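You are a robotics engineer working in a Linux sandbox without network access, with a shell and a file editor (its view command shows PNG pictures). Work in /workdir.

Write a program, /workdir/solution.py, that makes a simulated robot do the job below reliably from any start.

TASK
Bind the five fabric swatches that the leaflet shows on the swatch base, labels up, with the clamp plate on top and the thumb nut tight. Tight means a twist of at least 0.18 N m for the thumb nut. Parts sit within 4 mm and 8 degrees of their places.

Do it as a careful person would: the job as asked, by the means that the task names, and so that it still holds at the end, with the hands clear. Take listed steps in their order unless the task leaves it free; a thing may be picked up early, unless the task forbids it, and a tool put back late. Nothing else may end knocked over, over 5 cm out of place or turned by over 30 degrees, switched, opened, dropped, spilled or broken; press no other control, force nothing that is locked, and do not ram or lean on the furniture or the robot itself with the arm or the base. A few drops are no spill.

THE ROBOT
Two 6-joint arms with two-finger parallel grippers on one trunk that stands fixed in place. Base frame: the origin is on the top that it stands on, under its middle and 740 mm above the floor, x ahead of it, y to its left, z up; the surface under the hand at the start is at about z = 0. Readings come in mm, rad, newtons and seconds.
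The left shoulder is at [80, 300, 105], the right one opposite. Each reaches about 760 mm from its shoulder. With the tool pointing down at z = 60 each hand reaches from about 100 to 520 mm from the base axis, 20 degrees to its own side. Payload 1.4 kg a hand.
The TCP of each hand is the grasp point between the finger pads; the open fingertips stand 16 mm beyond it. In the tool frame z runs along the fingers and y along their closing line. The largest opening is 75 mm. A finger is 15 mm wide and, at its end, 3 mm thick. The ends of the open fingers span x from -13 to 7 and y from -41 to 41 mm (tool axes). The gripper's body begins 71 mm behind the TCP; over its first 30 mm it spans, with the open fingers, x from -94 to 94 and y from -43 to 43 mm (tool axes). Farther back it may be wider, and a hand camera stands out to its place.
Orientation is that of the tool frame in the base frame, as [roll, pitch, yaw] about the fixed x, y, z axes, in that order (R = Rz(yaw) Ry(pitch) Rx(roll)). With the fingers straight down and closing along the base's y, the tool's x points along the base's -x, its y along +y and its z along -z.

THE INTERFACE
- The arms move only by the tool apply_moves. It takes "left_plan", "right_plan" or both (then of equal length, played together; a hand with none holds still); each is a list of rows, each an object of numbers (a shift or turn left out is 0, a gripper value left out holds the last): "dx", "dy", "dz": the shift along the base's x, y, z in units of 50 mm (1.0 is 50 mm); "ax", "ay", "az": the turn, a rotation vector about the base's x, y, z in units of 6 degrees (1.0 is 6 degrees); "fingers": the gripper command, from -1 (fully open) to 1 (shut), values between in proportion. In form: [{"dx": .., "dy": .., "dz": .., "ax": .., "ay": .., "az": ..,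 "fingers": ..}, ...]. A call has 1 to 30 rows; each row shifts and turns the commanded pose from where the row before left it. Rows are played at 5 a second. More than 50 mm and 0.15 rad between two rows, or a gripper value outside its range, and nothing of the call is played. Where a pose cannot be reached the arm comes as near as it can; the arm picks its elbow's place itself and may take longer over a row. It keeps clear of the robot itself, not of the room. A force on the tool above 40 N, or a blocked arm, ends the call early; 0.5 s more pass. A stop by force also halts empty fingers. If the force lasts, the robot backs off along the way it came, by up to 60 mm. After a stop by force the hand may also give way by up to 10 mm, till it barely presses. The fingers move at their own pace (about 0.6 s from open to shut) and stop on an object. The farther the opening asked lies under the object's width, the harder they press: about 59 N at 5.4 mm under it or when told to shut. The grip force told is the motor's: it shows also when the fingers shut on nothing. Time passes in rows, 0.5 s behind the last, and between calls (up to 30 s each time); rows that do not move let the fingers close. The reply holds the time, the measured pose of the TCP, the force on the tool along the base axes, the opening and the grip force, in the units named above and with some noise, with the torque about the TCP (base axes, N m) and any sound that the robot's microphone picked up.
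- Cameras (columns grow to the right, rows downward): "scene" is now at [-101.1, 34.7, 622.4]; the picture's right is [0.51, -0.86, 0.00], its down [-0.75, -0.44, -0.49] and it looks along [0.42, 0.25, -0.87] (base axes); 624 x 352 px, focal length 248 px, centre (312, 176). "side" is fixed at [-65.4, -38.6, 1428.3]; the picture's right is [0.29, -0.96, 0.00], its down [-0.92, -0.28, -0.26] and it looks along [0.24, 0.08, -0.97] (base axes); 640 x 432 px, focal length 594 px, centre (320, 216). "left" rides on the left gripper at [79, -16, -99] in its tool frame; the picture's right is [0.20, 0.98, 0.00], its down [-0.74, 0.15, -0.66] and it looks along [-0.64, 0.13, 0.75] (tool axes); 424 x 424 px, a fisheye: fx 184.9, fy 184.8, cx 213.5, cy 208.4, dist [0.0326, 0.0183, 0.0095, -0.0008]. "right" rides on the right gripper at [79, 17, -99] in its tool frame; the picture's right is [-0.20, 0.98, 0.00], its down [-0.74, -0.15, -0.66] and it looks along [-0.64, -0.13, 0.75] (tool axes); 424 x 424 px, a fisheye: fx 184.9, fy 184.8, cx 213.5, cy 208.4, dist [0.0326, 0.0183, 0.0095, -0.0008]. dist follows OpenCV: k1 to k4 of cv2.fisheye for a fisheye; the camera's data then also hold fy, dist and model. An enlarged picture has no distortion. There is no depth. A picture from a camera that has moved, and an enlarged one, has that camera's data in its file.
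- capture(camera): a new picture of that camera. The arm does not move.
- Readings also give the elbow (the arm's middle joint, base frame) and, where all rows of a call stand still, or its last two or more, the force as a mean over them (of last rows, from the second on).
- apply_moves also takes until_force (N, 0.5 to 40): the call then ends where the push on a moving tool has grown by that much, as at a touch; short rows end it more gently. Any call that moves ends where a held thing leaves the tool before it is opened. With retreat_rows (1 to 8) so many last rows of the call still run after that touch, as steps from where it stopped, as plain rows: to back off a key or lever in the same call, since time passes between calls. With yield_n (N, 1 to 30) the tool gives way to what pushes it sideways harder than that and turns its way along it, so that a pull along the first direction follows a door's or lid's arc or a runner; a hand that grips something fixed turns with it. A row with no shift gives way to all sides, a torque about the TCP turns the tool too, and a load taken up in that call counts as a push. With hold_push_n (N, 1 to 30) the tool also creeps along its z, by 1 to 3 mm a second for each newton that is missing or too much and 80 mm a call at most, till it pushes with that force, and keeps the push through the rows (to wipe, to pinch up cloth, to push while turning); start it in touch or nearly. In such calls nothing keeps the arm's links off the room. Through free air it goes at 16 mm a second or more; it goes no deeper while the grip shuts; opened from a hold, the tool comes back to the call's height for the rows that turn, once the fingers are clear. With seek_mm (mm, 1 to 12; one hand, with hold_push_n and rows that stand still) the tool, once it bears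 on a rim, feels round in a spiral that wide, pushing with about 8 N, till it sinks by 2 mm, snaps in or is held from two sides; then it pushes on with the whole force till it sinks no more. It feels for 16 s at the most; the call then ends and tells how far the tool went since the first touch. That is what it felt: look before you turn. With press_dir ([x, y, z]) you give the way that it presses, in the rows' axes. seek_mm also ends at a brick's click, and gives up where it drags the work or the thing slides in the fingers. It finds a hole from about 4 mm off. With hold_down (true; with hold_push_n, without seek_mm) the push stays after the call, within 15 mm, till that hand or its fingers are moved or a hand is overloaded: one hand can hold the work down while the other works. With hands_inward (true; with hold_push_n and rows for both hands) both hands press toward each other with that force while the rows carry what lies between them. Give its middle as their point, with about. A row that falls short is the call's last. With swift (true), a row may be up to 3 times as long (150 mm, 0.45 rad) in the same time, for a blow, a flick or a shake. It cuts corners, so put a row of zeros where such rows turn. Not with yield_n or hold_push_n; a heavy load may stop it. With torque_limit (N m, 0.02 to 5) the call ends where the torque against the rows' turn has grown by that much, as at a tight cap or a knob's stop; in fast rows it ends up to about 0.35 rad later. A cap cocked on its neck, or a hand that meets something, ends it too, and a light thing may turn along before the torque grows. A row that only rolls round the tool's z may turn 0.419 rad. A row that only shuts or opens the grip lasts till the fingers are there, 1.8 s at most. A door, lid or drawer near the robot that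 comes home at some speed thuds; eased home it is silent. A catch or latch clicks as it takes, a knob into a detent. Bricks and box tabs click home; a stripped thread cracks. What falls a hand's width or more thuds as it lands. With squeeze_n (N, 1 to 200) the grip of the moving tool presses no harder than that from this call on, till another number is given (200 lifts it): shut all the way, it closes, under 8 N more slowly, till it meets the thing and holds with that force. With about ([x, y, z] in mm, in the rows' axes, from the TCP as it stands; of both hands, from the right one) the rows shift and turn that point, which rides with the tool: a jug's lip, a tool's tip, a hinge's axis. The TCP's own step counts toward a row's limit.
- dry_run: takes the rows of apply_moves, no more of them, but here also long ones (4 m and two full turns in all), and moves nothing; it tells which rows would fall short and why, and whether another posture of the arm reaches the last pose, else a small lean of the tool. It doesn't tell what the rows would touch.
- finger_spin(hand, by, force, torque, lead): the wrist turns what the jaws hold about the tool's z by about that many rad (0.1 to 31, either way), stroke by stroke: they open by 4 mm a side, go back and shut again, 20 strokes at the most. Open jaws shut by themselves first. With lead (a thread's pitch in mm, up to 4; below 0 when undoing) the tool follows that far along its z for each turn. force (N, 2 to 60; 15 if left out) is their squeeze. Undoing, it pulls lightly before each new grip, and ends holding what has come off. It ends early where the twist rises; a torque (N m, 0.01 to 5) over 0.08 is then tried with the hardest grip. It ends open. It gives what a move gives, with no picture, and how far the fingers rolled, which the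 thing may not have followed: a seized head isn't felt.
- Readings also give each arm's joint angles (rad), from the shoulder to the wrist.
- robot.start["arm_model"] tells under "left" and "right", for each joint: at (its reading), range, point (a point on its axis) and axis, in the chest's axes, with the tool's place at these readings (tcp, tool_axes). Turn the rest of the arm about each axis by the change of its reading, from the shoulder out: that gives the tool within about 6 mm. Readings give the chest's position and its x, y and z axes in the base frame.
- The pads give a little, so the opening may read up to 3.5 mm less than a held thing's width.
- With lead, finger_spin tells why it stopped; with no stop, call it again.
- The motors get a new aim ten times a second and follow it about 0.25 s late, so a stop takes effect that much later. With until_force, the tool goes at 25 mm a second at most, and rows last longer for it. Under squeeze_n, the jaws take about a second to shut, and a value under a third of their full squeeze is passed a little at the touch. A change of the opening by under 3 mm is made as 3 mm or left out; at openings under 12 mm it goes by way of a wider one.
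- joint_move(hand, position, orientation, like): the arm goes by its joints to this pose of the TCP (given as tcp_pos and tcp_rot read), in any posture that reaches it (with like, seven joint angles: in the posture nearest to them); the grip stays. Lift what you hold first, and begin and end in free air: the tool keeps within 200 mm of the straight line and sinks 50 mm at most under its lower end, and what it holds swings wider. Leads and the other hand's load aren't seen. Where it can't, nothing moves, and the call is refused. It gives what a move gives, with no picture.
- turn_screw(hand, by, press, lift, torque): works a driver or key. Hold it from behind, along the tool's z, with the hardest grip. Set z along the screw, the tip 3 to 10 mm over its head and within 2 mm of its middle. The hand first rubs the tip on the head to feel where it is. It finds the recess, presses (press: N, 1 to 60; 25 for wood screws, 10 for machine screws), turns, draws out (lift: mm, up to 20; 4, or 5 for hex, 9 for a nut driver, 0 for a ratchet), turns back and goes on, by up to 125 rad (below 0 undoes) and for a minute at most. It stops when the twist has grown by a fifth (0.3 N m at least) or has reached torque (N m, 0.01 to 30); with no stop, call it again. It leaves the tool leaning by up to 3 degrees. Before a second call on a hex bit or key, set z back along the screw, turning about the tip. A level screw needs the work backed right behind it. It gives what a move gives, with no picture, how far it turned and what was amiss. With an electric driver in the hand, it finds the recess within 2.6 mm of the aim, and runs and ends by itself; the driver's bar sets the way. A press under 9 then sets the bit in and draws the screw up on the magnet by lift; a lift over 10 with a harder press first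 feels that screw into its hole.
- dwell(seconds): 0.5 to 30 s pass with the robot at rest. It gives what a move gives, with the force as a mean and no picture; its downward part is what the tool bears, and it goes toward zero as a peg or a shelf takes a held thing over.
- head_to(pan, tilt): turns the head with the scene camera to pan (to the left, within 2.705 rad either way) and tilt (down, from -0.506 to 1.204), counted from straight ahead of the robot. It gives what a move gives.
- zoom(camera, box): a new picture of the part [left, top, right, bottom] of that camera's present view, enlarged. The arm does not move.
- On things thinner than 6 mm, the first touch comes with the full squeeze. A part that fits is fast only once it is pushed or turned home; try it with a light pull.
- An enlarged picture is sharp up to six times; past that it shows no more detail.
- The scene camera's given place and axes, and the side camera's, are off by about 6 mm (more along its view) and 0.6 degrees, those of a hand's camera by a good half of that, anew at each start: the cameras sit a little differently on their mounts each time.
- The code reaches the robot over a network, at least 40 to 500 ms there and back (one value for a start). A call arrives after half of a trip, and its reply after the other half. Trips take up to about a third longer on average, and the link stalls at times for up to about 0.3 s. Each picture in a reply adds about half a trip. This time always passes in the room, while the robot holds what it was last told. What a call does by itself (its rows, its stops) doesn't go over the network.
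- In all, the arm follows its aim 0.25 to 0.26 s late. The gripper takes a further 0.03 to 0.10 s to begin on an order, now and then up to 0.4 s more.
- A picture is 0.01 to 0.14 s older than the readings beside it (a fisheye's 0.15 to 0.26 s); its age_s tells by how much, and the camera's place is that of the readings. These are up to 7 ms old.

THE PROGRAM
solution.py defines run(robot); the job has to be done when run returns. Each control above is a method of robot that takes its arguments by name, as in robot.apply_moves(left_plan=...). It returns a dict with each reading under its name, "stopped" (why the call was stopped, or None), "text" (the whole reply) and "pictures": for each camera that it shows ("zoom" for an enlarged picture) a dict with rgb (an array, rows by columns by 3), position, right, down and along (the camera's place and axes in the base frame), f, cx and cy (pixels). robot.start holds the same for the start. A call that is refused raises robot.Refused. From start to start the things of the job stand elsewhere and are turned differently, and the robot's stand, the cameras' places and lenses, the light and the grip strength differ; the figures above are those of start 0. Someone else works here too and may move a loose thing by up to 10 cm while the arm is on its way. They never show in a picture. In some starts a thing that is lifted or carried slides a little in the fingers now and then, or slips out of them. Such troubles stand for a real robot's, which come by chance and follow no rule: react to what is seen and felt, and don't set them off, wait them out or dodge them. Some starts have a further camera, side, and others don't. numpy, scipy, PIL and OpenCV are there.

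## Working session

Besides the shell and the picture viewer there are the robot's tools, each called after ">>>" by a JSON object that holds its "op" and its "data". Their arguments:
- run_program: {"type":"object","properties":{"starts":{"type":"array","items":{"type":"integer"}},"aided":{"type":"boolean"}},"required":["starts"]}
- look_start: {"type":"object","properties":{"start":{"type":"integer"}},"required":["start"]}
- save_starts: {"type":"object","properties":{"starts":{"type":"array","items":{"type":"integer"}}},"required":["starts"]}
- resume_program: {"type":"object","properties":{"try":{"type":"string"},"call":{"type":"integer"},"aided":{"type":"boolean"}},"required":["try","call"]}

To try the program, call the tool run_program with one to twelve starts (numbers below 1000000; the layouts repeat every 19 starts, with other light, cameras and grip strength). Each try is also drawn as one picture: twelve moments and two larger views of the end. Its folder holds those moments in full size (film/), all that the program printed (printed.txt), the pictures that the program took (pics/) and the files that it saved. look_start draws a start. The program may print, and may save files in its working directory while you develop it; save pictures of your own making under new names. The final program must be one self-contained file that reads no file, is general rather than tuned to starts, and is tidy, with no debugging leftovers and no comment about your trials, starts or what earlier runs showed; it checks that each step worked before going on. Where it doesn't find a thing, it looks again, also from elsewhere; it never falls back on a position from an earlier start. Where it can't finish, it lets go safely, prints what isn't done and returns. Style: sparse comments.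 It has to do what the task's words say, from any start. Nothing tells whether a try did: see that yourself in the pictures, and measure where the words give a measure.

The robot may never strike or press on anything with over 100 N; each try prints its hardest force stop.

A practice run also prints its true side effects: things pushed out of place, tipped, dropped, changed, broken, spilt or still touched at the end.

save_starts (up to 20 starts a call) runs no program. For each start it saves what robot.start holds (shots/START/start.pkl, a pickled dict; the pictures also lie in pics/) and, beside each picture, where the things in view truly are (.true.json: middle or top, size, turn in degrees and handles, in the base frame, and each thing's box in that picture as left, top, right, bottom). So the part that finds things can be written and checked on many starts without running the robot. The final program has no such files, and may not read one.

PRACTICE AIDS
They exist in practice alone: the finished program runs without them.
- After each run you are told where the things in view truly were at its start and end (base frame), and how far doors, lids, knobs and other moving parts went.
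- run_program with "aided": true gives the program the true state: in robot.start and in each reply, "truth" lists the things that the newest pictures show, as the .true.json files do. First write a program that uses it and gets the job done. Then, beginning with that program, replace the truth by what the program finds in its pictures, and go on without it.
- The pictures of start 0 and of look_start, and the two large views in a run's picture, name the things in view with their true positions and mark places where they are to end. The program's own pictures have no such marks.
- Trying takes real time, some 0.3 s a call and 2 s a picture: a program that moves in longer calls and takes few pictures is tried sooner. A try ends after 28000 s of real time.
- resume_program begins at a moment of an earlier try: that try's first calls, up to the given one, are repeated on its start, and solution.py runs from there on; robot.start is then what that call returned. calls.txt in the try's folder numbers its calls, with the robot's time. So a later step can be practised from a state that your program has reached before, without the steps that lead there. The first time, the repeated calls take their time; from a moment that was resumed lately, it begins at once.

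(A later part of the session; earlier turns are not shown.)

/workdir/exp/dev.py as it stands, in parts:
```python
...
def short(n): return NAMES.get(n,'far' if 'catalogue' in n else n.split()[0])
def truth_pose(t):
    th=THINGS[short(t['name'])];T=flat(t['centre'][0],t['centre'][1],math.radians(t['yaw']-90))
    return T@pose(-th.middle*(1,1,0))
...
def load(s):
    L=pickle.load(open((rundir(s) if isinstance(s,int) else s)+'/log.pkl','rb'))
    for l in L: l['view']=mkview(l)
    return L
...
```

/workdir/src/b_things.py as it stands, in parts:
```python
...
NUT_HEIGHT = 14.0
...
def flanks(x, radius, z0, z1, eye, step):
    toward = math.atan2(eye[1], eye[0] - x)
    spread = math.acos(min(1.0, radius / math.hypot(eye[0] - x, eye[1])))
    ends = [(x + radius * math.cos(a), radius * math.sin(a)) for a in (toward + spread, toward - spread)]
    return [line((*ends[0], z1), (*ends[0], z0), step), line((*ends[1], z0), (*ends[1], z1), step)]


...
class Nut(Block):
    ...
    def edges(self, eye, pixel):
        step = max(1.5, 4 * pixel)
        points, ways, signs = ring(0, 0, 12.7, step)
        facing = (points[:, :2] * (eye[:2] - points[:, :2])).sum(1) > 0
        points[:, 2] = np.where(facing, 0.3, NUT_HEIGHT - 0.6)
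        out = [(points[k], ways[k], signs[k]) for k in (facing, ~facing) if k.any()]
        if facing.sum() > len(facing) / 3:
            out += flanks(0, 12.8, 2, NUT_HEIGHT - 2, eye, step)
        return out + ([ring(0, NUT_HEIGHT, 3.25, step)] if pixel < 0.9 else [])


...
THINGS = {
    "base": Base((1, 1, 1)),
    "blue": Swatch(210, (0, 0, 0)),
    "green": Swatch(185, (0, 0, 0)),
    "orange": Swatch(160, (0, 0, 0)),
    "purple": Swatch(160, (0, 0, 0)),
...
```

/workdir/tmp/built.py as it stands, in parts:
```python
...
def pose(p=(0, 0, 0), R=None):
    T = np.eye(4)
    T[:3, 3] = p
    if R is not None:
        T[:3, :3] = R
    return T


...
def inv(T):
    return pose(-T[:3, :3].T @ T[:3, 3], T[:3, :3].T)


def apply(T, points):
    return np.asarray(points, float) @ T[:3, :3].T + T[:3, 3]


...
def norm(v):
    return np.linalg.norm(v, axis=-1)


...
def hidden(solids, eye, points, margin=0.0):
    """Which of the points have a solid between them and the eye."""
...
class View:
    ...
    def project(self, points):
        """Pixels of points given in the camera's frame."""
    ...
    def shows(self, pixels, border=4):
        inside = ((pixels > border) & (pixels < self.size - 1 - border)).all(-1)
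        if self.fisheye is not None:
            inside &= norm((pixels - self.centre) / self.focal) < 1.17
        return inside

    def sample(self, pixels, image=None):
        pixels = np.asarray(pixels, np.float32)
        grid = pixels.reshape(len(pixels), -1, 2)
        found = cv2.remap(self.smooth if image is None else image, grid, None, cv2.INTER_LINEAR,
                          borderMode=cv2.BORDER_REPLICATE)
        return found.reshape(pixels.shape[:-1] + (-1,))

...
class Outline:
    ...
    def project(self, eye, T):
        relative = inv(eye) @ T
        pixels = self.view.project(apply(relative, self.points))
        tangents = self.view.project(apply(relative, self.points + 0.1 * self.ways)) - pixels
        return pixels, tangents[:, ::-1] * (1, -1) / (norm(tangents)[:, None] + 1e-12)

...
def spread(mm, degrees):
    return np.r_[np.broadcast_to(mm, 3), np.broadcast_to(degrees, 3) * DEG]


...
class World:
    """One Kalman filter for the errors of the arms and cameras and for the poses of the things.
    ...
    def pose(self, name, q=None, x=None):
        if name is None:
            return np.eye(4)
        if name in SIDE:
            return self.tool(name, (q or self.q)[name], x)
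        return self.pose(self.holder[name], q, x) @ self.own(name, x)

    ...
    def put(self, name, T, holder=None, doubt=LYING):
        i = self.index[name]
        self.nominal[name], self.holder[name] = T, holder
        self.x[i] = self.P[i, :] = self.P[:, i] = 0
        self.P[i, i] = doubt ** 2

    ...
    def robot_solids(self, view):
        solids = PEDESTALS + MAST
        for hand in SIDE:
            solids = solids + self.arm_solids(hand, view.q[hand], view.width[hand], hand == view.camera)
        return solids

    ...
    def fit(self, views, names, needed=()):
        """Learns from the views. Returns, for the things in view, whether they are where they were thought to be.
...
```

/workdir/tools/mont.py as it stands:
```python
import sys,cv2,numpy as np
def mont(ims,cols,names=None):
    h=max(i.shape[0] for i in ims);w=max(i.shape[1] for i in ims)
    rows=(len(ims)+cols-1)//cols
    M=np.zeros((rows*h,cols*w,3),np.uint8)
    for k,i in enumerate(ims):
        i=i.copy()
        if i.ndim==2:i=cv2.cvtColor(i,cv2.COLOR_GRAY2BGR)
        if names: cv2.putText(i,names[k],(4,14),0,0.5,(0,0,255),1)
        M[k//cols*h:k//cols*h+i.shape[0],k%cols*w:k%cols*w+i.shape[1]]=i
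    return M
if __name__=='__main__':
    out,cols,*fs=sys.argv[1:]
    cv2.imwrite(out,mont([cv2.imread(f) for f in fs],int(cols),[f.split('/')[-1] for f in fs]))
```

View /workdir/tmp/a.png

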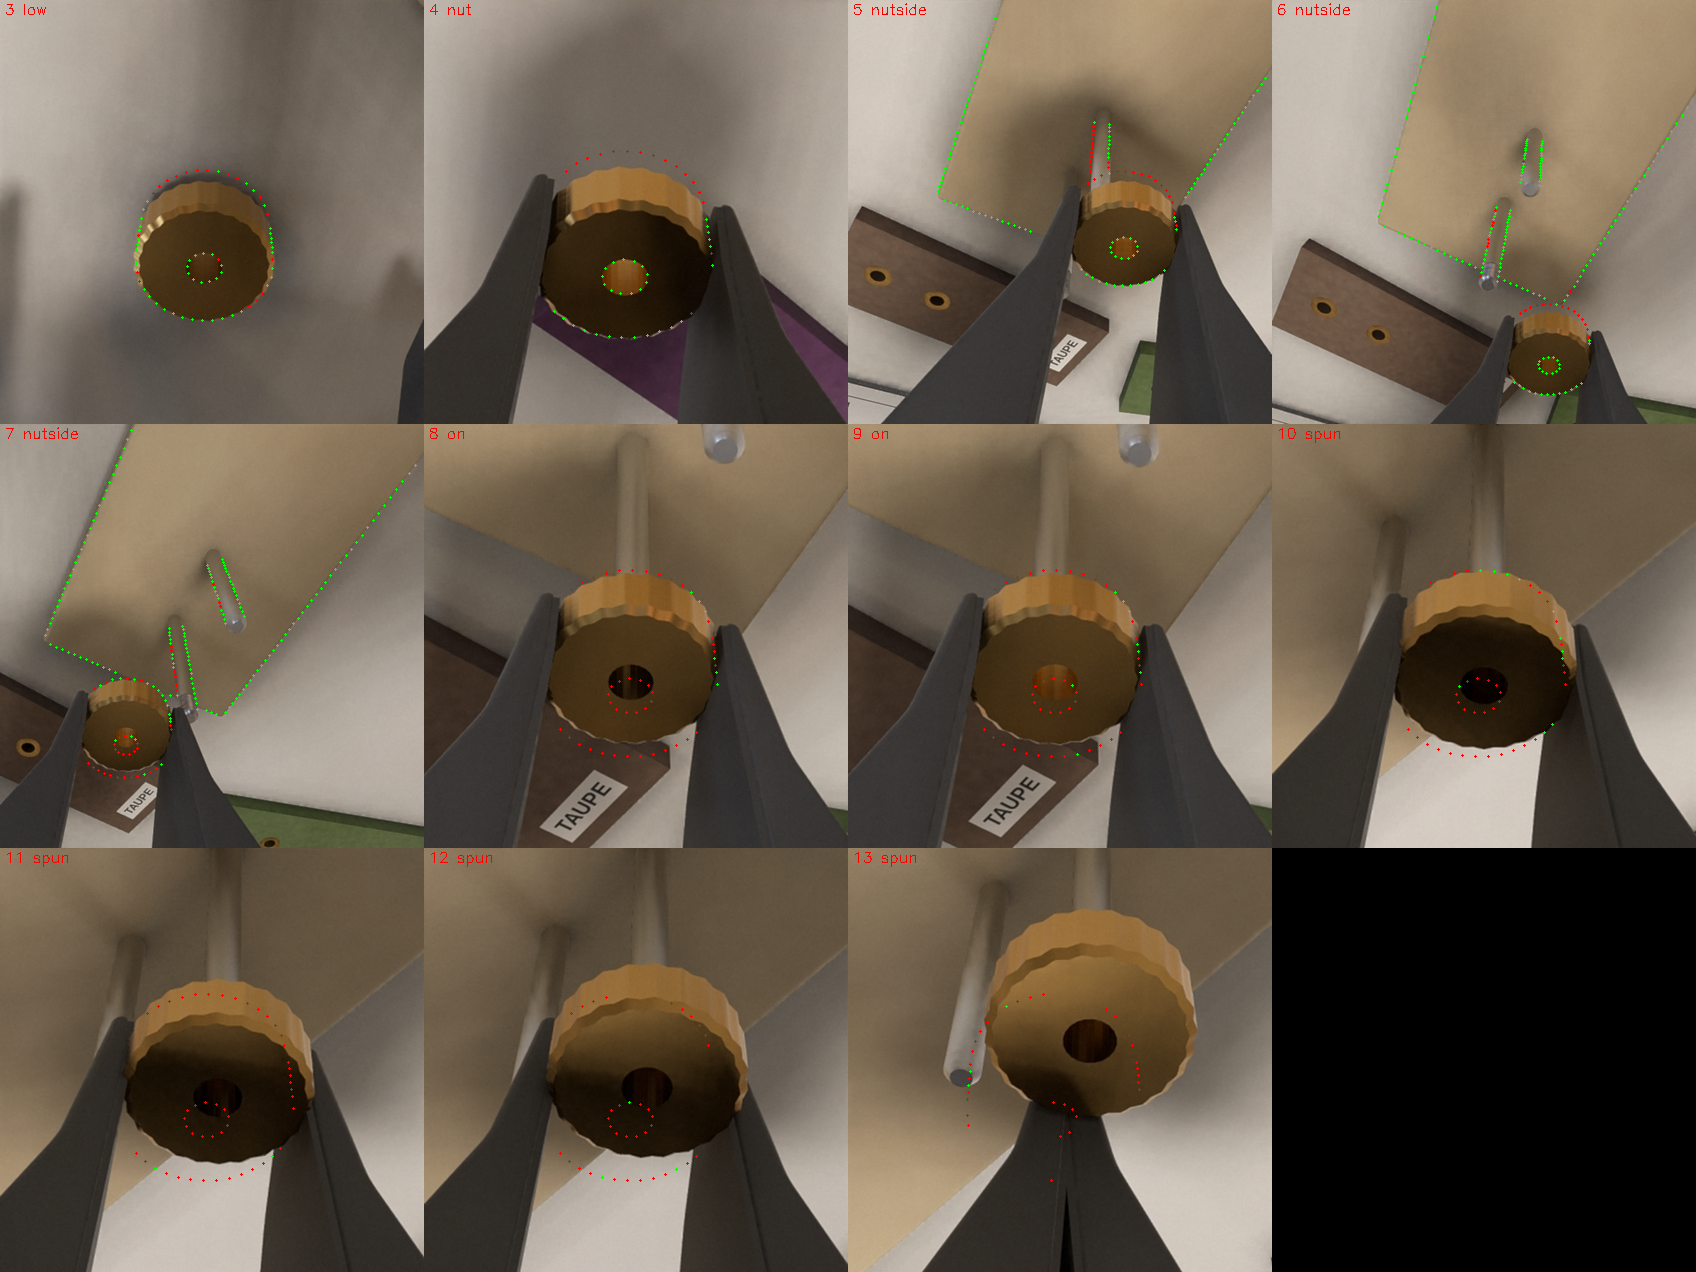

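```bash
cd /workdir
python3 - <<'E'
p='src/b_things.py';s=open(p).read()
s=s.replace("np.where(facing, 0.3, NUT_HEIGHT - 0.6)","np.where(facing, 4.1, NUT_HEIGHT - 0.6)").replace("flanks(0, 12.8, 2, NUT_HEIGHT - 2, eye, step)","flanks(0, 12.8, 5, NUT_HEIGHT - 2, eye, step)")
open(p,'w').write(s)
E
cat > exp/t8.py <<'E'
from dev import *
C={};ims=[];data={}
for s in range(19,38):
    L=load(s);W=World();W.q=L[0]['view'].q
    T={t['name']:t for l in L[::-1] for t in l['truth']}
    for l in L: T.update({t['name']:t for t in l['truth']})
    for n,t in T.items():
        if short(n) in THINGS: W.put(short(n),truth_pose(t),None,spread((1,1,.02),(.02,.02,.5)))
    for l in L:
        if l['tag'] in('tips0','tips1'): W.fit([l['view']],[l['cam']])
    tiles=[l['view'] for l in L if l['tag']=='tile'];W.fit(tiles,THINGS)
    sets=[('scene',tiles)]+[(l['cam'],[l['view']]) for l in L if l['tag'] in('v1','v2','v3') and not(s in(33,35) and l['tag']=='v1')]
    g=np.stack(np.meshgrid(np.arange(60,640,8.),np.arange(-600,600,8.),[0.]),-1).reshape(-1,3)
    def samp(views,P):
        out=[]
        for v in views:
            eye=W.eye(v);px=v.project(apply(inv(eye),P));k=v.shows(px)&~hidden(W.robot_solids(v),eye[:3,3],P,3)&(norm(P-eye[:3,3])/v.focal[0]<2.5)
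            if k.any(): out.append(v.sample(px[k])[:,0] if v.sample(px[k]).ndim==3 else v.sample(px[k]))
        return np.vstack(out) if out else np.zeros((0,3))
    for cam,views in sets:
        if cam!='scene': W.fit(views,THINGS)
        tab=samp(views,g);lg=np.log(tab+8);b=lg.mean(1);k=b>np.percentile(b,45);ref=np.median(lg[k],0)
        C.setdefault(('table',cam=='scene'),[]).append(np.r_[np.median(lg,0)-ref]);C.setdefault(('abs',cam=='scene'),[]).append(ref)
        for n in W.holder:
            th=THINGS[n];P=np.random.uniform(th.lo+4,th.hi-4,(200,3));P[:,2]=th.hi[2]
            c=samp(views,apply(W.pose(n),P))
            if len(c)>100: C.setdefault((n,cam=='scene'),[]).append(np.median(np.log(c+8),0)-ref)
    if s<25: ims.append(L[[l['tag'] for l in L].index('whole')]['view'].rgb[:,:,::-1])
M=np.array([[1/3,1/3,1/3],[1,-1,0],[0,-1,1]])
for k in sorted(C): a=np.array(C[k])@M.T;print('%-22s'%(k,),len(a),np.median(a,0),a.std(0),a.min(0),a.max(0))
cv2.imwrite('/workdir/tmp/a.png',mont(ims,3))
E
cd exp; OMP_NUM_THREADS=1 python3 t8.py 2>&1 | grep -v Warn
```

```text
('abs', False)         110 [ 5.27  0.06 -0.09] [0.09 0.03 0.03] [ 5.1  -0.09 -0.15] [5.55 0.11 0.  ]
('abs', True)          19 [ 5.32  0.05 -0.09] [0.08 0.04 0.03] [ 5.21  0.01 -0.15] [ 5.48  0.13 -0.05]
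('base', False)        55 [-0.32  0.08 -0.18] [0.13 0.02 0.01] [-0.62  0.05 -0.21] [-0.08  0.12 -0.15]
('base', True)         19 [-0.18  0.08 -0.19] [0.01 0.   0.  ] [-0.2   0.07 -0.2 ] [-0.16  0.08 -0.18]
('blue', False)        41 [-0.94 -0.14  0.28] [0.15 0.02 0.02] [-1.29 -0.17  0.25] [-0.73 -0.09  0.31]
('blue', True)         18 [-0.86 -0.14  0.29] [0.02 0.01 0.01] [-0.9  -0.17  0.27] [-0.82 -0.12  0.3 ]
('brown', False)       46 [-0.66  0.17 -0.14] [0.22 0.02 0.02] [-1.25  0.11 -0.21] [-0.55  0.23 -0.11]
('brown', True)        19 [-0.65  0.17 -0.14] [0.02 0.01 0.01] [-0.69  0.16 -0.16] [-0.62  0.19 -0.14]
('brown book', False)  19 [-0.82  0.21 -0.16] [0.09 0.03 0.03] [-1.    0.15 -0.21] [-0.67  0.27 -0.1 ]
('brown book', True)   10 [-1.02  0.28 -0.2 ] [0.05 0.01 0.02] [-1.1   0.27 -0.24] [-0.95  0.31 -0.17]
('cream', False)       42 [-0.07  0.04 -0.11] [0.14 0.01 0.01] [-0.51  0.02 -0.14] [ 0.01  0.07 -0.09]
('cream', True)        18 [-0.07  0.04 -0.11] [0.01 0.   0.01] [-0.09  0.04 -0.12] [-0.05  0.05 -0.1 ]
('green', False)       49 [-0.71 -0.14 -0.41] [0.12 0.01 0.03] [-1.1  -0.17 -0.46] [-0.64 -0.1  -0.35]
('green', True)        19 [-0.73 -0.14 -0.42] [0.02 0.01 0.01] [-0.77 -0.15 -0.44] [-0.7  -0.12 -0.4 ]
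('grey', False)        22 [-0.54 -0.01  0.05] [0.19 0.02 0.02] [-1.03 -0.04 -0.04] [-0.38  0.06  0.07]
('grey', True)         15 [-0.47 -0.01  0.05] [0.01 0.01 0.01] [-0.5  -0.02  0.03] [-0.44  0.01  0.06]
('nut', False)         37 [-0.62  0.21 -0.47] [0.31 0.08 0.16] [-0.92 -0.04 -0.61] [0.21 0.3  0.1 ]
('nut', True)          16 [-0.74  0.25 -0.57] [0.17 0.03 0.03] [-0.82  0.14 -0.61] [-0.13  0.3  -0.48]
('orange', False)      30 [-0.74  0.52 -0.45] [0.23 0.03 0.05] [-1.35  0.46 -0.57] [-0.62  0.61 -0.34]
('orange', True)       19 [-0.71  0.53 -0.43] [0.03 0.01 0.02] [-0.76  0.52 -0.46] [-0.66  0.54 -0.39]
('pink book', False)   28 [-0.29  0.33  0.  ] [0.09 0.06 0.01] [-0.57  0.13 -0.01] [-0.11  0.37  0.02]
('pink book', True)    18 [-0.32  0.36  0.02] [0.01 0.01 0.01] [-0.35  0.34  0.  ] [-0.3   0.37  0.03]
('plate', False)       34 [-0.96  0.3  -0.19] [0.12 0.05 0.06] [-1.12  0.17 -0.26] [-0.56  0.34 -0.06]
('plate', True)        19 [-0.96  0.33 -0.25] [0.06 0.03 0.04] [-1.01  0.25 -0.28] [-0.79  0.35 -0.14]
('purple', False)      53 [-0.84  0.37  0.31] [0.18 0.03 0.03] [-1.19  0.28  0.24] [-0.58  0.41  0.36]
('purple', True)       19 [-0.74  0.37  0.33] [0.01 0.01 0.01] [-0.76  0.36  0.31] [-0.72  0.39  0.34]
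('table', False)       110 [-0.1   0.02 -0.02] [0.04 0.04 0.02] [-0.26 -0.   -0.08] [-0.03  0.25  0.  ]
('table', True)        19 [-0.04  0.01 -0.01] [0. 0. 0.] [-0.05  0.   -0.02] [-0.04  0.02 -0.  ]
```

View /workdir/tmp/a.png

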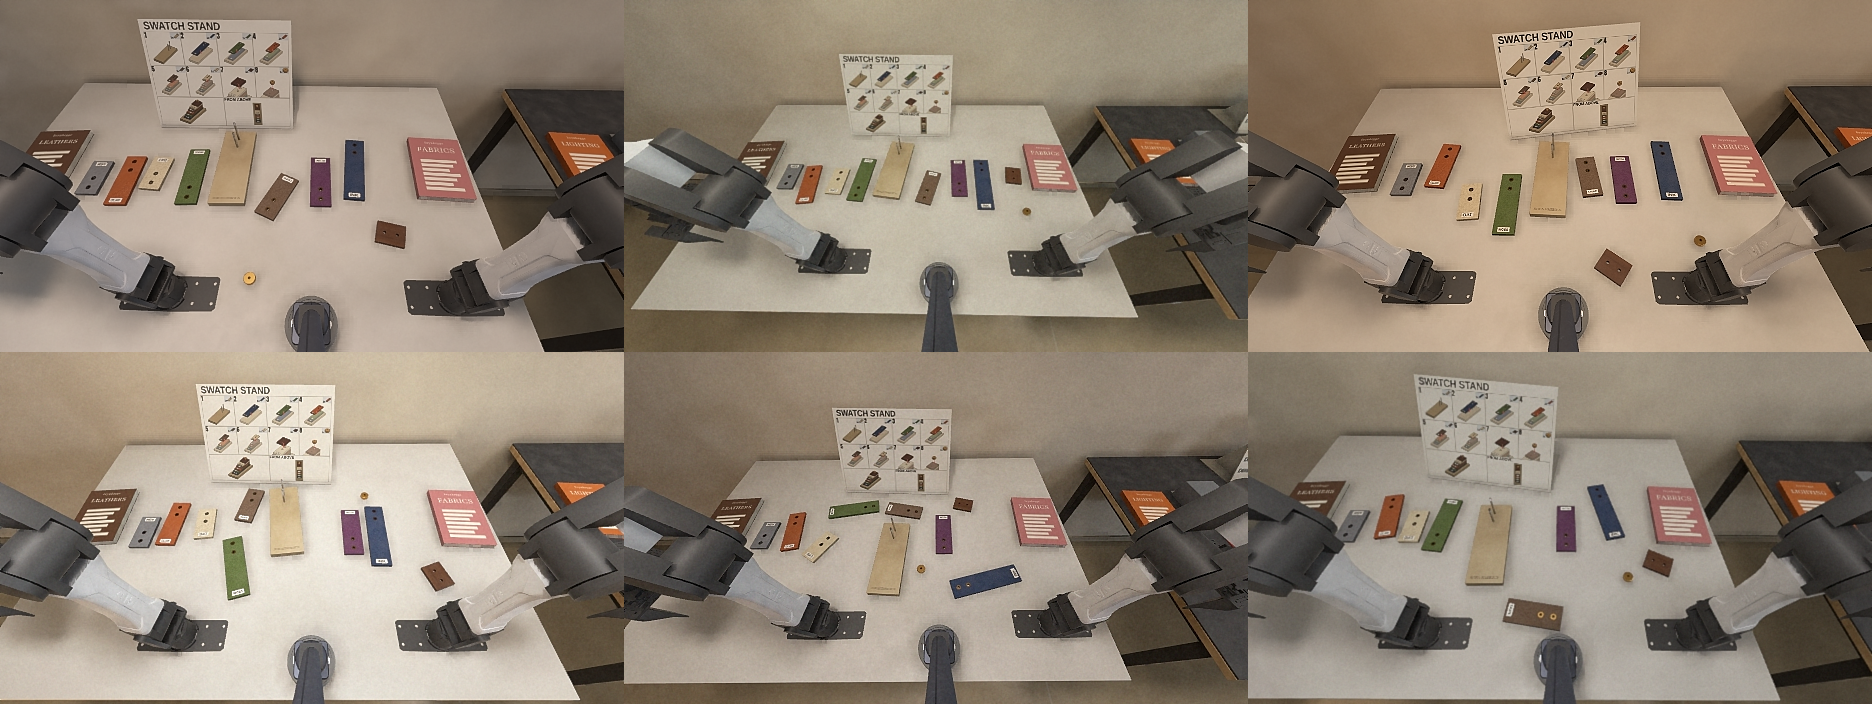

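```bash
cd /workdir; ls; ls src exp tools tmp | head -120; wc -l src/*
```

```text
__pycache__
exp
pics
runs
shots
solution.py
src
start0
tmp
tools
exp:
O1.txt
P1.txt
cal1.py
cal2.py
cal3.py
cal4.py
cal5.py
dev.py
e1.py
e2.py
e2b.py
e3.py
lib0.py
off.py
t1.py
t2.py
t3.py
t4.py
t5.py
t6.py
t7.py
t8.py
x0.py
x1.py
x2.py
x3.py
x4.py
x5.py
x6.py

src:
a_geometry.py
b_things.py
c_world.py
e_body.py

tmp:
a.png
b.png
built.py
layout0.pkl
layout1.pkl
layout10.pkl
layout11.pkl
layout12.pkl
layout13.pkl
layout14.pkl
layout15.pkl
layout16.pkl
layout17.pkl
layout18.pkl
layout2.pkl
layout3.pkl
layout4.pkl
layout5.pkl
layout6.pkl
layout7.pkl
layout8.pkl
layout9.pkl
m1.png
m2.png
tips.pkl

tools:
bx.sh
kin0.py
ml.py
mont.py
tab.py
  205 src/a_geometry.py
  145 src/b_things.py
  358 src/c_world.py
   77 src/e_body.py
  785 total
```

```bash
cd /workdir; cat src/a_geometry.py src/b_things.py
```

```text
"""Binds five swatches on the swatch base, lays the clamp plate on top and tightens the thumb nut.

Lengths are in mm. Every part has its frame on its underside, at the hole for the threaded post,
with x toward the label, so that all frames line up in the finished stack.
"""
import itertools
import math

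import cv2
import numpy as np
from scipy.spatial import ConvexHull
from scipy.spatial.transform import Rotation

SIDE = {"left": 1, "right": -1}
DEG = math.pi / 180


class Failed(Exception):
    """A step did not work."""


# ---------------------------------------------------------------- geometry

def rot(v):
    angle = math.sqrt(v[0] * v[0] + v[1] * v[1] + v[2] * v[2])
    if angle < 1e-12:
        return np.eye(3)
    k = np.array([[0, -v[2], v[1]], [v[2], 0, -v[0]], [-v[1], v[0], 0]]) / angle
    return np.eye(3) + math.sin(angle) * k + (1 - math.cos(angle)) * k @ k


def rotvec(R):
    return Rotation.from_matrix(R[:3, :3]).as_rotvec()


def pose(p=(0, 0, 0), R=None):
    T = np.eye(4)
    T[:3, 3] = p
    if R is not None:
        T[:3, :3] = R
    return T


def flat(x, y, yaw, z=0.0):
    return pose((x, y, z), rot((0, 0, yaw)))


def twist(v):
    return pose(v[:3], rot(v[3:6]))


def inv(T):
    return pose(-T[:3, :3].T @ T[:3, 3], T[:3, :3].T)


def apply(T, points):
    return np.asarray(points, float) @ T[:3, :3].T + T[:3, 3]


def shifted(T, d):
    return pose(T[:3, 3] + d, T[:3, :3])


def between(A, B, t):
    return pose(A[:3, 3] + t * (B[:3, 3] - A[:3, 3]), rot(t * rotvec(B[:3, :3] @ A[:3, :3].T)) @ A[:3, :3])


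def heading(T):
    return math.atan2(T[1, 0], T[0, 0])


def slope(T):
    return math.acos(min(1.0, abs(T[2, 2])))


def wrap(angle):
    return (angle + math.pi) % (2 * math.pi) - math.pi


def norm(v):
    return np.linalg.norm(v, axis=-1)


def hull(points):
    """A convex solid as the rows (normal, offset) of its faces."""
    return np.unique(ConvexHull(np.array(points, float)).equations.round(6), axis=0)


def corners(lo, hi):
    return np.array(list(itertools.product(*zip(lo, hi))), float)


def box(lo, hi):
    return hull(corners(lo, hi))


def prism(x, y, radius, z0, z1):
    turn = np.arange(8) * math.pi / 4
    return hull([(x + 1.08 * radius * math.cos(a), y + 1.08 * radius * math.sin(a), z) for a in turn for z in (z0, z1)])


def placed(solid, T):
    return solid @ inv(T)


def distance(solid, points):
    return (points @ solid[:, :3].T + solid[:, 3]).max(-1)


def hidden(solids, eye, points, margin=0.0):
    """Which of the points have a solid between them and the eye."""
    out = np.zeros(len(points), bool)
    rays = points - eye
    for solid in solids:
        start = solid[:, :3] @ eye + solid[:, 3] - margin
        rate = rays @ solid[:, :3].T
        t = -start / np.where(abs(rate) < 1e-9, 1e-9, rate)
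        enter = np.where(rate < 0, t, 0).max(1)
        leave = np.where(rate >= 0, t, 1 - (1.5 * margin + 0.5) / norm(rays)[:, None]).min(1)
        out |= enter < leave
    return out


# ---------------------------------------------------------------- the arm

DOWN = np.diag([-1.0, 1.0, -1.0])
Q_MIN = np.array([-2.583, -1.536, 0.035, -1.536, 0.035, -2.059])
Q_MAX = np.array([3.019, 2.059, 3.054, 1.536, 3.107, 2.059])
Q_ZERO = np.array([0, 0, 1, 1, 1, 0]) * math.pi / 2
LINKS = [(0, 0, 0), (20, 0, 0), (0, 0, 264), (245, 0, 60), (0, 0, -74), (0, 0, 0)]
JOINT_AXES = (2, 1, 1, 1, 0, 2)
TOOL = pose((-44, 0, -166.3), DOWN)
TIP = 16.0
OPEN = 75.0


def shoulder(hand):
    return np.array([60.0, 300.0 * SIDE[hand], 105.0])


def frames(hand, q):
    """The six link frames and the tool frame, for one set of joint angles or many."""
    s = SIDE[hand]
    angles = (np.asarray(q) - Q_ZERO) * (-s, 1, 1, 1, s, s)
    T, out = pose(shoulder(hand)), []
    for k, (link, axis) in enumerate(zip(LINKS, JOINT_AXES)):
        step = np.tile(pose(link), angles.shape[:-1] + (1, 1))
        i, j = (axis + 1) % 3, (axis + 2) % 3
        step[..., i, i] = step[..., j, j] = np.cos(angles[..., k])
        step[..., j, i] = np.sin(angles[..., k])
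        step[..., i, j] = -step[..., j, i]
        T = T @ step
        out.append(T)
    return out + [T @ TOOL]


def forward(hand, q):
    return frames(hand, q)[-1]


def inverse(hand, T):
    """Joint angles for a tool pose, whatever the joints' limits; None beyond the arm's length."""
    s, R = SIDE[hand], T[:3, :3] @ DOWN
    wrist = T[:3, 3] - R @ TOOL[:3, 3] - shoulder(hand)
    azimuth = math.atan2(wrist[1], wrist[0])
    M = rot((0, 0, -azimuth)) @ R
    pitch, lean, roll = math.atan2(M[0, 2], M[2, 2]), -math.asin(max(-1, min(1, M[1, 2]))), math.atan2(M[1, 0], M[1, 1])
    x, z = math.hypot(wrist[0], wrist[1]) - 20 + 74 * math.sin(pitch), wrist[2] + 74 * math.cos(pitch)
    a, b, d = 264, math.hypot(245, 60), math.hypot(x, z)
    if not a - b + 1 < d < a + b - 0.01:
        return None
    q1 = math.atan2(x, z) - math.acos((a * a + d * d - b * b) / (2 * a * d))
    q2 = math.pi - math.acos((a * a + b * b - d * d) / (2 * a * b)) + math.atan2(60, 245)
    return np.array([-s * azimuth, q1, q2, pitch + math.pi - q1 - q2, math.pi / 2 + s * lean, s * roll])


def slack(q):
    """How far the joints are from their ends and the elbow from being stretched."""
    if q is None:
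        return -1.0
    return min((q - Q_MIN).min(), (Q_MAX - q).min(), (q[2] - 0.55) / 3)


def hand_pose(p, yaw, tilt=0.0):
    """Fingers down, the camera behind them as seen along yaw; tilt swings the fingers forward."""
    return pose(p, rot((0, 0, yaw)) @ rot((0, -tilt, 0)) @ DOWN)


def lens(hand):
    s = SIDE[hand]
    axes = [[0.2029 * s, -0.7385, -0.643], [0.9792, 0.1531 * s, 0.1331 * s], [0.0, -0.6567, 0.7542]]
    return pose((79.1, -16.75 * s, -98.7), Rotation.from_matrix(axes).as_matrix())


LENS = {hand: lens(hand) for hand in SIDE}
FINGER_CUTS = [(17, -6, 5.5, 3.4), (6, -15, 6, 5.4), (-14, -28, 7, 9.5), (-56, -58, 12, 27), (-76, -58, 12, 22)]
FINGERS = {s: [hull([(x, s * y, z) for z, x0, x1, thick in pair for x in (x0, x1) for y in (0, thick)])
               for pair in zip(FINGER_CUTS, FINGER_CUTS[1:])] for s in (1, -1)}
PALM = [box((-96, -50, -104), (0, 50, -68)), box((-80, -34, -210), (-8, 34, -100))]
CAMERA_STALK = hull(np.vstack([corners((62, -38, -132), (100, 38, -84)), corners((-20, -15, -150), (0, 15, -115))]))
LINK_SOLIDS = [box((-42, -48, -50), (58, 48, 38)), box((-42, -50, -30), (42, 50, 305)),
               box((-42, -45, -25), (280, 45, 100)), box((-38, -42, -110), (75, 42, 35))]
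FOOT_PLATES = [box((22, 300 * s - 102, 0), (98, 300 * s + 102, 5)) for s in (1, -1)]
PEDESTALS = [prism(60, 300 * s, 42, 0, 62) for s in (1, -1)]
MAST = [prism(0, 0, 56, 0, 32), hull(np.vstack([corners((-28, -28, 0), (28, 28, 0)), corners((-50, -28, 330), (6, 28, 330))]))]


# ---------------------------------------------------------------- the things

ORDER = ["blue", "green", "orange", "brown", "cream", "plate"]
THICK = 10.0
BASE_TOP = 16.0
POSTS = [(0.0, 86.5), (30.0, 76.0)]
POST_RADIUS = 3.0
NUT_HEIGHT = 14.0


def line(a, b, step, brighter=0):
    """Points and directions along an edge; brighter is 1 or -1 where its left or right side is known to be so."""
    a, b = np.array(a, float), np.array(b, float)
    n = max(2, int(norm(b - a) / step))
    return a + np.outer((np.arange(n) + 0.5) / n, b - a), np.tile((b - a) / norm(b - a), (n, 1)), np.full(n, brighter)


def ring(x, z, radius, step):
    n = int(np.clip(2 * math.pi * radius / step, 8, 40))
    a = np.arange(n) * 2 * math.pi / n
    return (np.column_stack([x + radius * np.cos(a), radius * np.sin(a), np.full(n, z)]),
            np.column_stack([np.sin(a), -np.cos(a), np.zeros(n)]), np.zeros(n))


def flanks(x, radius, z0, z1, eye, step):
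    toward = math.atan2(eye[1], eye[0] - x)
    spread = math.acos(min(1.0, radius / math.hypot(eye[0] - x, eye[1])))
    ends = [(x + radius * math.cos(a), radius * math.sin(a)) for a in (toward + spread, toward - spread)]
    return [line((*ends[0], z1), (*ends[0], z0), step), line((*ends[1], z0), (*ends[1], z1), step)]


class Block:
    """A flat box. Its edges() are the lines that a camera at eye sees, as points and directions."""
    periods = 2

    def __init__(self, x0, x1, half, height, colour):
        self.lo, self.hi = np.array([x0, -half, 0.0]), np.array([x1, half, height])
        self.colour, self.pale = np.array(colour), np.mean(colour) > 0.7
        self.middle = (self.lo + self.hi) / 2
        self.solids = [box(self.lo, self.hi)]

    def outline(self):
        (x0, y0, _), (x1, y1, _) = self.lo, self.hi
        return np.array([(x0, y0), (x0, y1), (x1, y1), (x1, y0)])

    def edges(self, eye, pixel):
        out, top, step = [], self.hi[2], max(2.5, 7 * pixel)
        points = self.outline()
        for a, b in zip(points, np.roll(points, -1, 0)):
            along = (b - a) / norm(b - a)
            a, b = a + 2 * along, b - 2 * along
            facing = (eye[:2] - a) @ (-along[1], along[0])
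            side = top * facing / norm(eye - (*(a + b) / 2, top)) / pixel
            if side > 6:
                out += [line((*a, 0), (*b, 0), step), line((*a, top), (*b, top), step)]
            elif side > 0 and not self.pale:
                out.append(line((*a, 0), (*b, 0), step, 1))
            else:
                out.append(line((*a, top), (*b, top), step, -1 if side > 0.7 else 0))
        return out


class Swatch(Block):
    periods = 1

    def __init__(self, length, colour):
        super().__init__(-20, length - 20, 28, THICK, colour)
        self.label = self.hi[0] - 12

    def edges(self, eye, pixel):
        out, step = super().edges(eye, pixel), max(2.0, 5 * pixel)
        out += [ring(x, THICK + 0.2, radius, step) for radius, coarsest in ((3.45, 0.9), (6.6, 0.45))
                for x, _ in POSTS if pixel < coarsest]
        if pixel < 1.0:
            a, b = self.label - 6.05, self.label + 6.05
            out += [line((a, -14, THICK), (a, 14, THICK), step), line((b, 14, THICK), (b, -14, THICK), step)]
        return out


class Plate(Block):
    def __init__(self, colour):
        super().__init__(-20, 50, 28, THICK, colour)

    def edges(self, eye, pixel):
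        holes = [ring(x, THICK, 3.65, max(1.5, 5 * pixel)) for x, _ in POSTS]
        return super().edges(eye, pixel) + (holes if pixel < 0.9 else [])


class Base(Block):
    periods = 1

    def __init__(self, colour):
        super().__init__(-35, 220, 47, BASE_TOP, colour)
        self.solids += [prism(x, 0, POST_RADIUS, BASE_TOP, top) for x, top in POSTS]

    def edges(self, eye, pixel):
        out = super().edges(eye, pixel)
        if pixel < 0.8:
            for x, top in POSTS:
                out += flanks(x, POST_RADIUS - 0.1, BASE_TOP + 6, top - 3, eye, max(3.0, 5 * pixel))
        return out


class Nut(Block):
    periods = 0

    def __init__(self, colour):
        super().__init__(-13, 13, 13, NUT_HEIGHT, colour)
        self.solids = [prism(0, 0, 12.2, 0, NUT_HEIGHT)]

    def edges(self, eye, pixel):
        step = max(1.5, 4 * pixel)
        points, ways, signs = ring(0, 0, 12.7, step)
        facing = (points[:, :2] * (eye[:2] - points[:, :2])).sum(1) > 0
        points[:, 2] = np.where(facing, 4.1, NUT_HEIGHT - 0.6)
        out = [(points[k], ways[k], signs[k]) for k in (facing, ~facing) if k.any()]
        if facing.sum() > len(facing) / 3:
            out += flanks(0, 12.8, 5, NUT_HEIGHT - 2, eye, step)
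        return out + ([ring(0, NUT_HEIGHT, 3.25, step)] if pixel < 0.9 else [])


def jaw_edges():
    """The outline of the open fingertips as the hand's own camera sees it."""
    inner = [(4, 0.66, 17.3), (-6.3, 0.66, 17.2), (-15.6, 0.62, 6.8)]
    outer = [(5.1, 3.6, 15), (5.1, 7.55, -7)]
    return [line(np.multiply(a, (1, s, 1)) + (0, s * OPEN / 2, 0), np.multiply(b, (1, s, 1)) + (0, s * OPEN / 2, 0), 0.8)
            for s in (1, -1) for a, b in (inner[:2], inner[1:], outer)]


THINGS = {
    "base": Base((1, 1, 1)),
    "blue": Swatch(210, (0, 0, 0)),
    "green": Swatch(185, (0, 0, 0)),
    "orange": Swatch(160, (0, 0, 0)),
    "purple": Swatch(160, (0, 0, 0)),
    "brown": Swatch(135, (0, 0, 0)),
    "cream": Swatch(110, (1, 1, 1)),
    "grey": Swatch(110, (0, 0, 0)),
    "plate": Plate((0, 0, 0)),
    "nut": Nut((0, 0, 0)),
    "pink book": Block(-105, 105, 74, 18, (0, 0, 0)),
    "brown book": Block(-105, 105, 74, 18, (0, 0, 0)),
}
```

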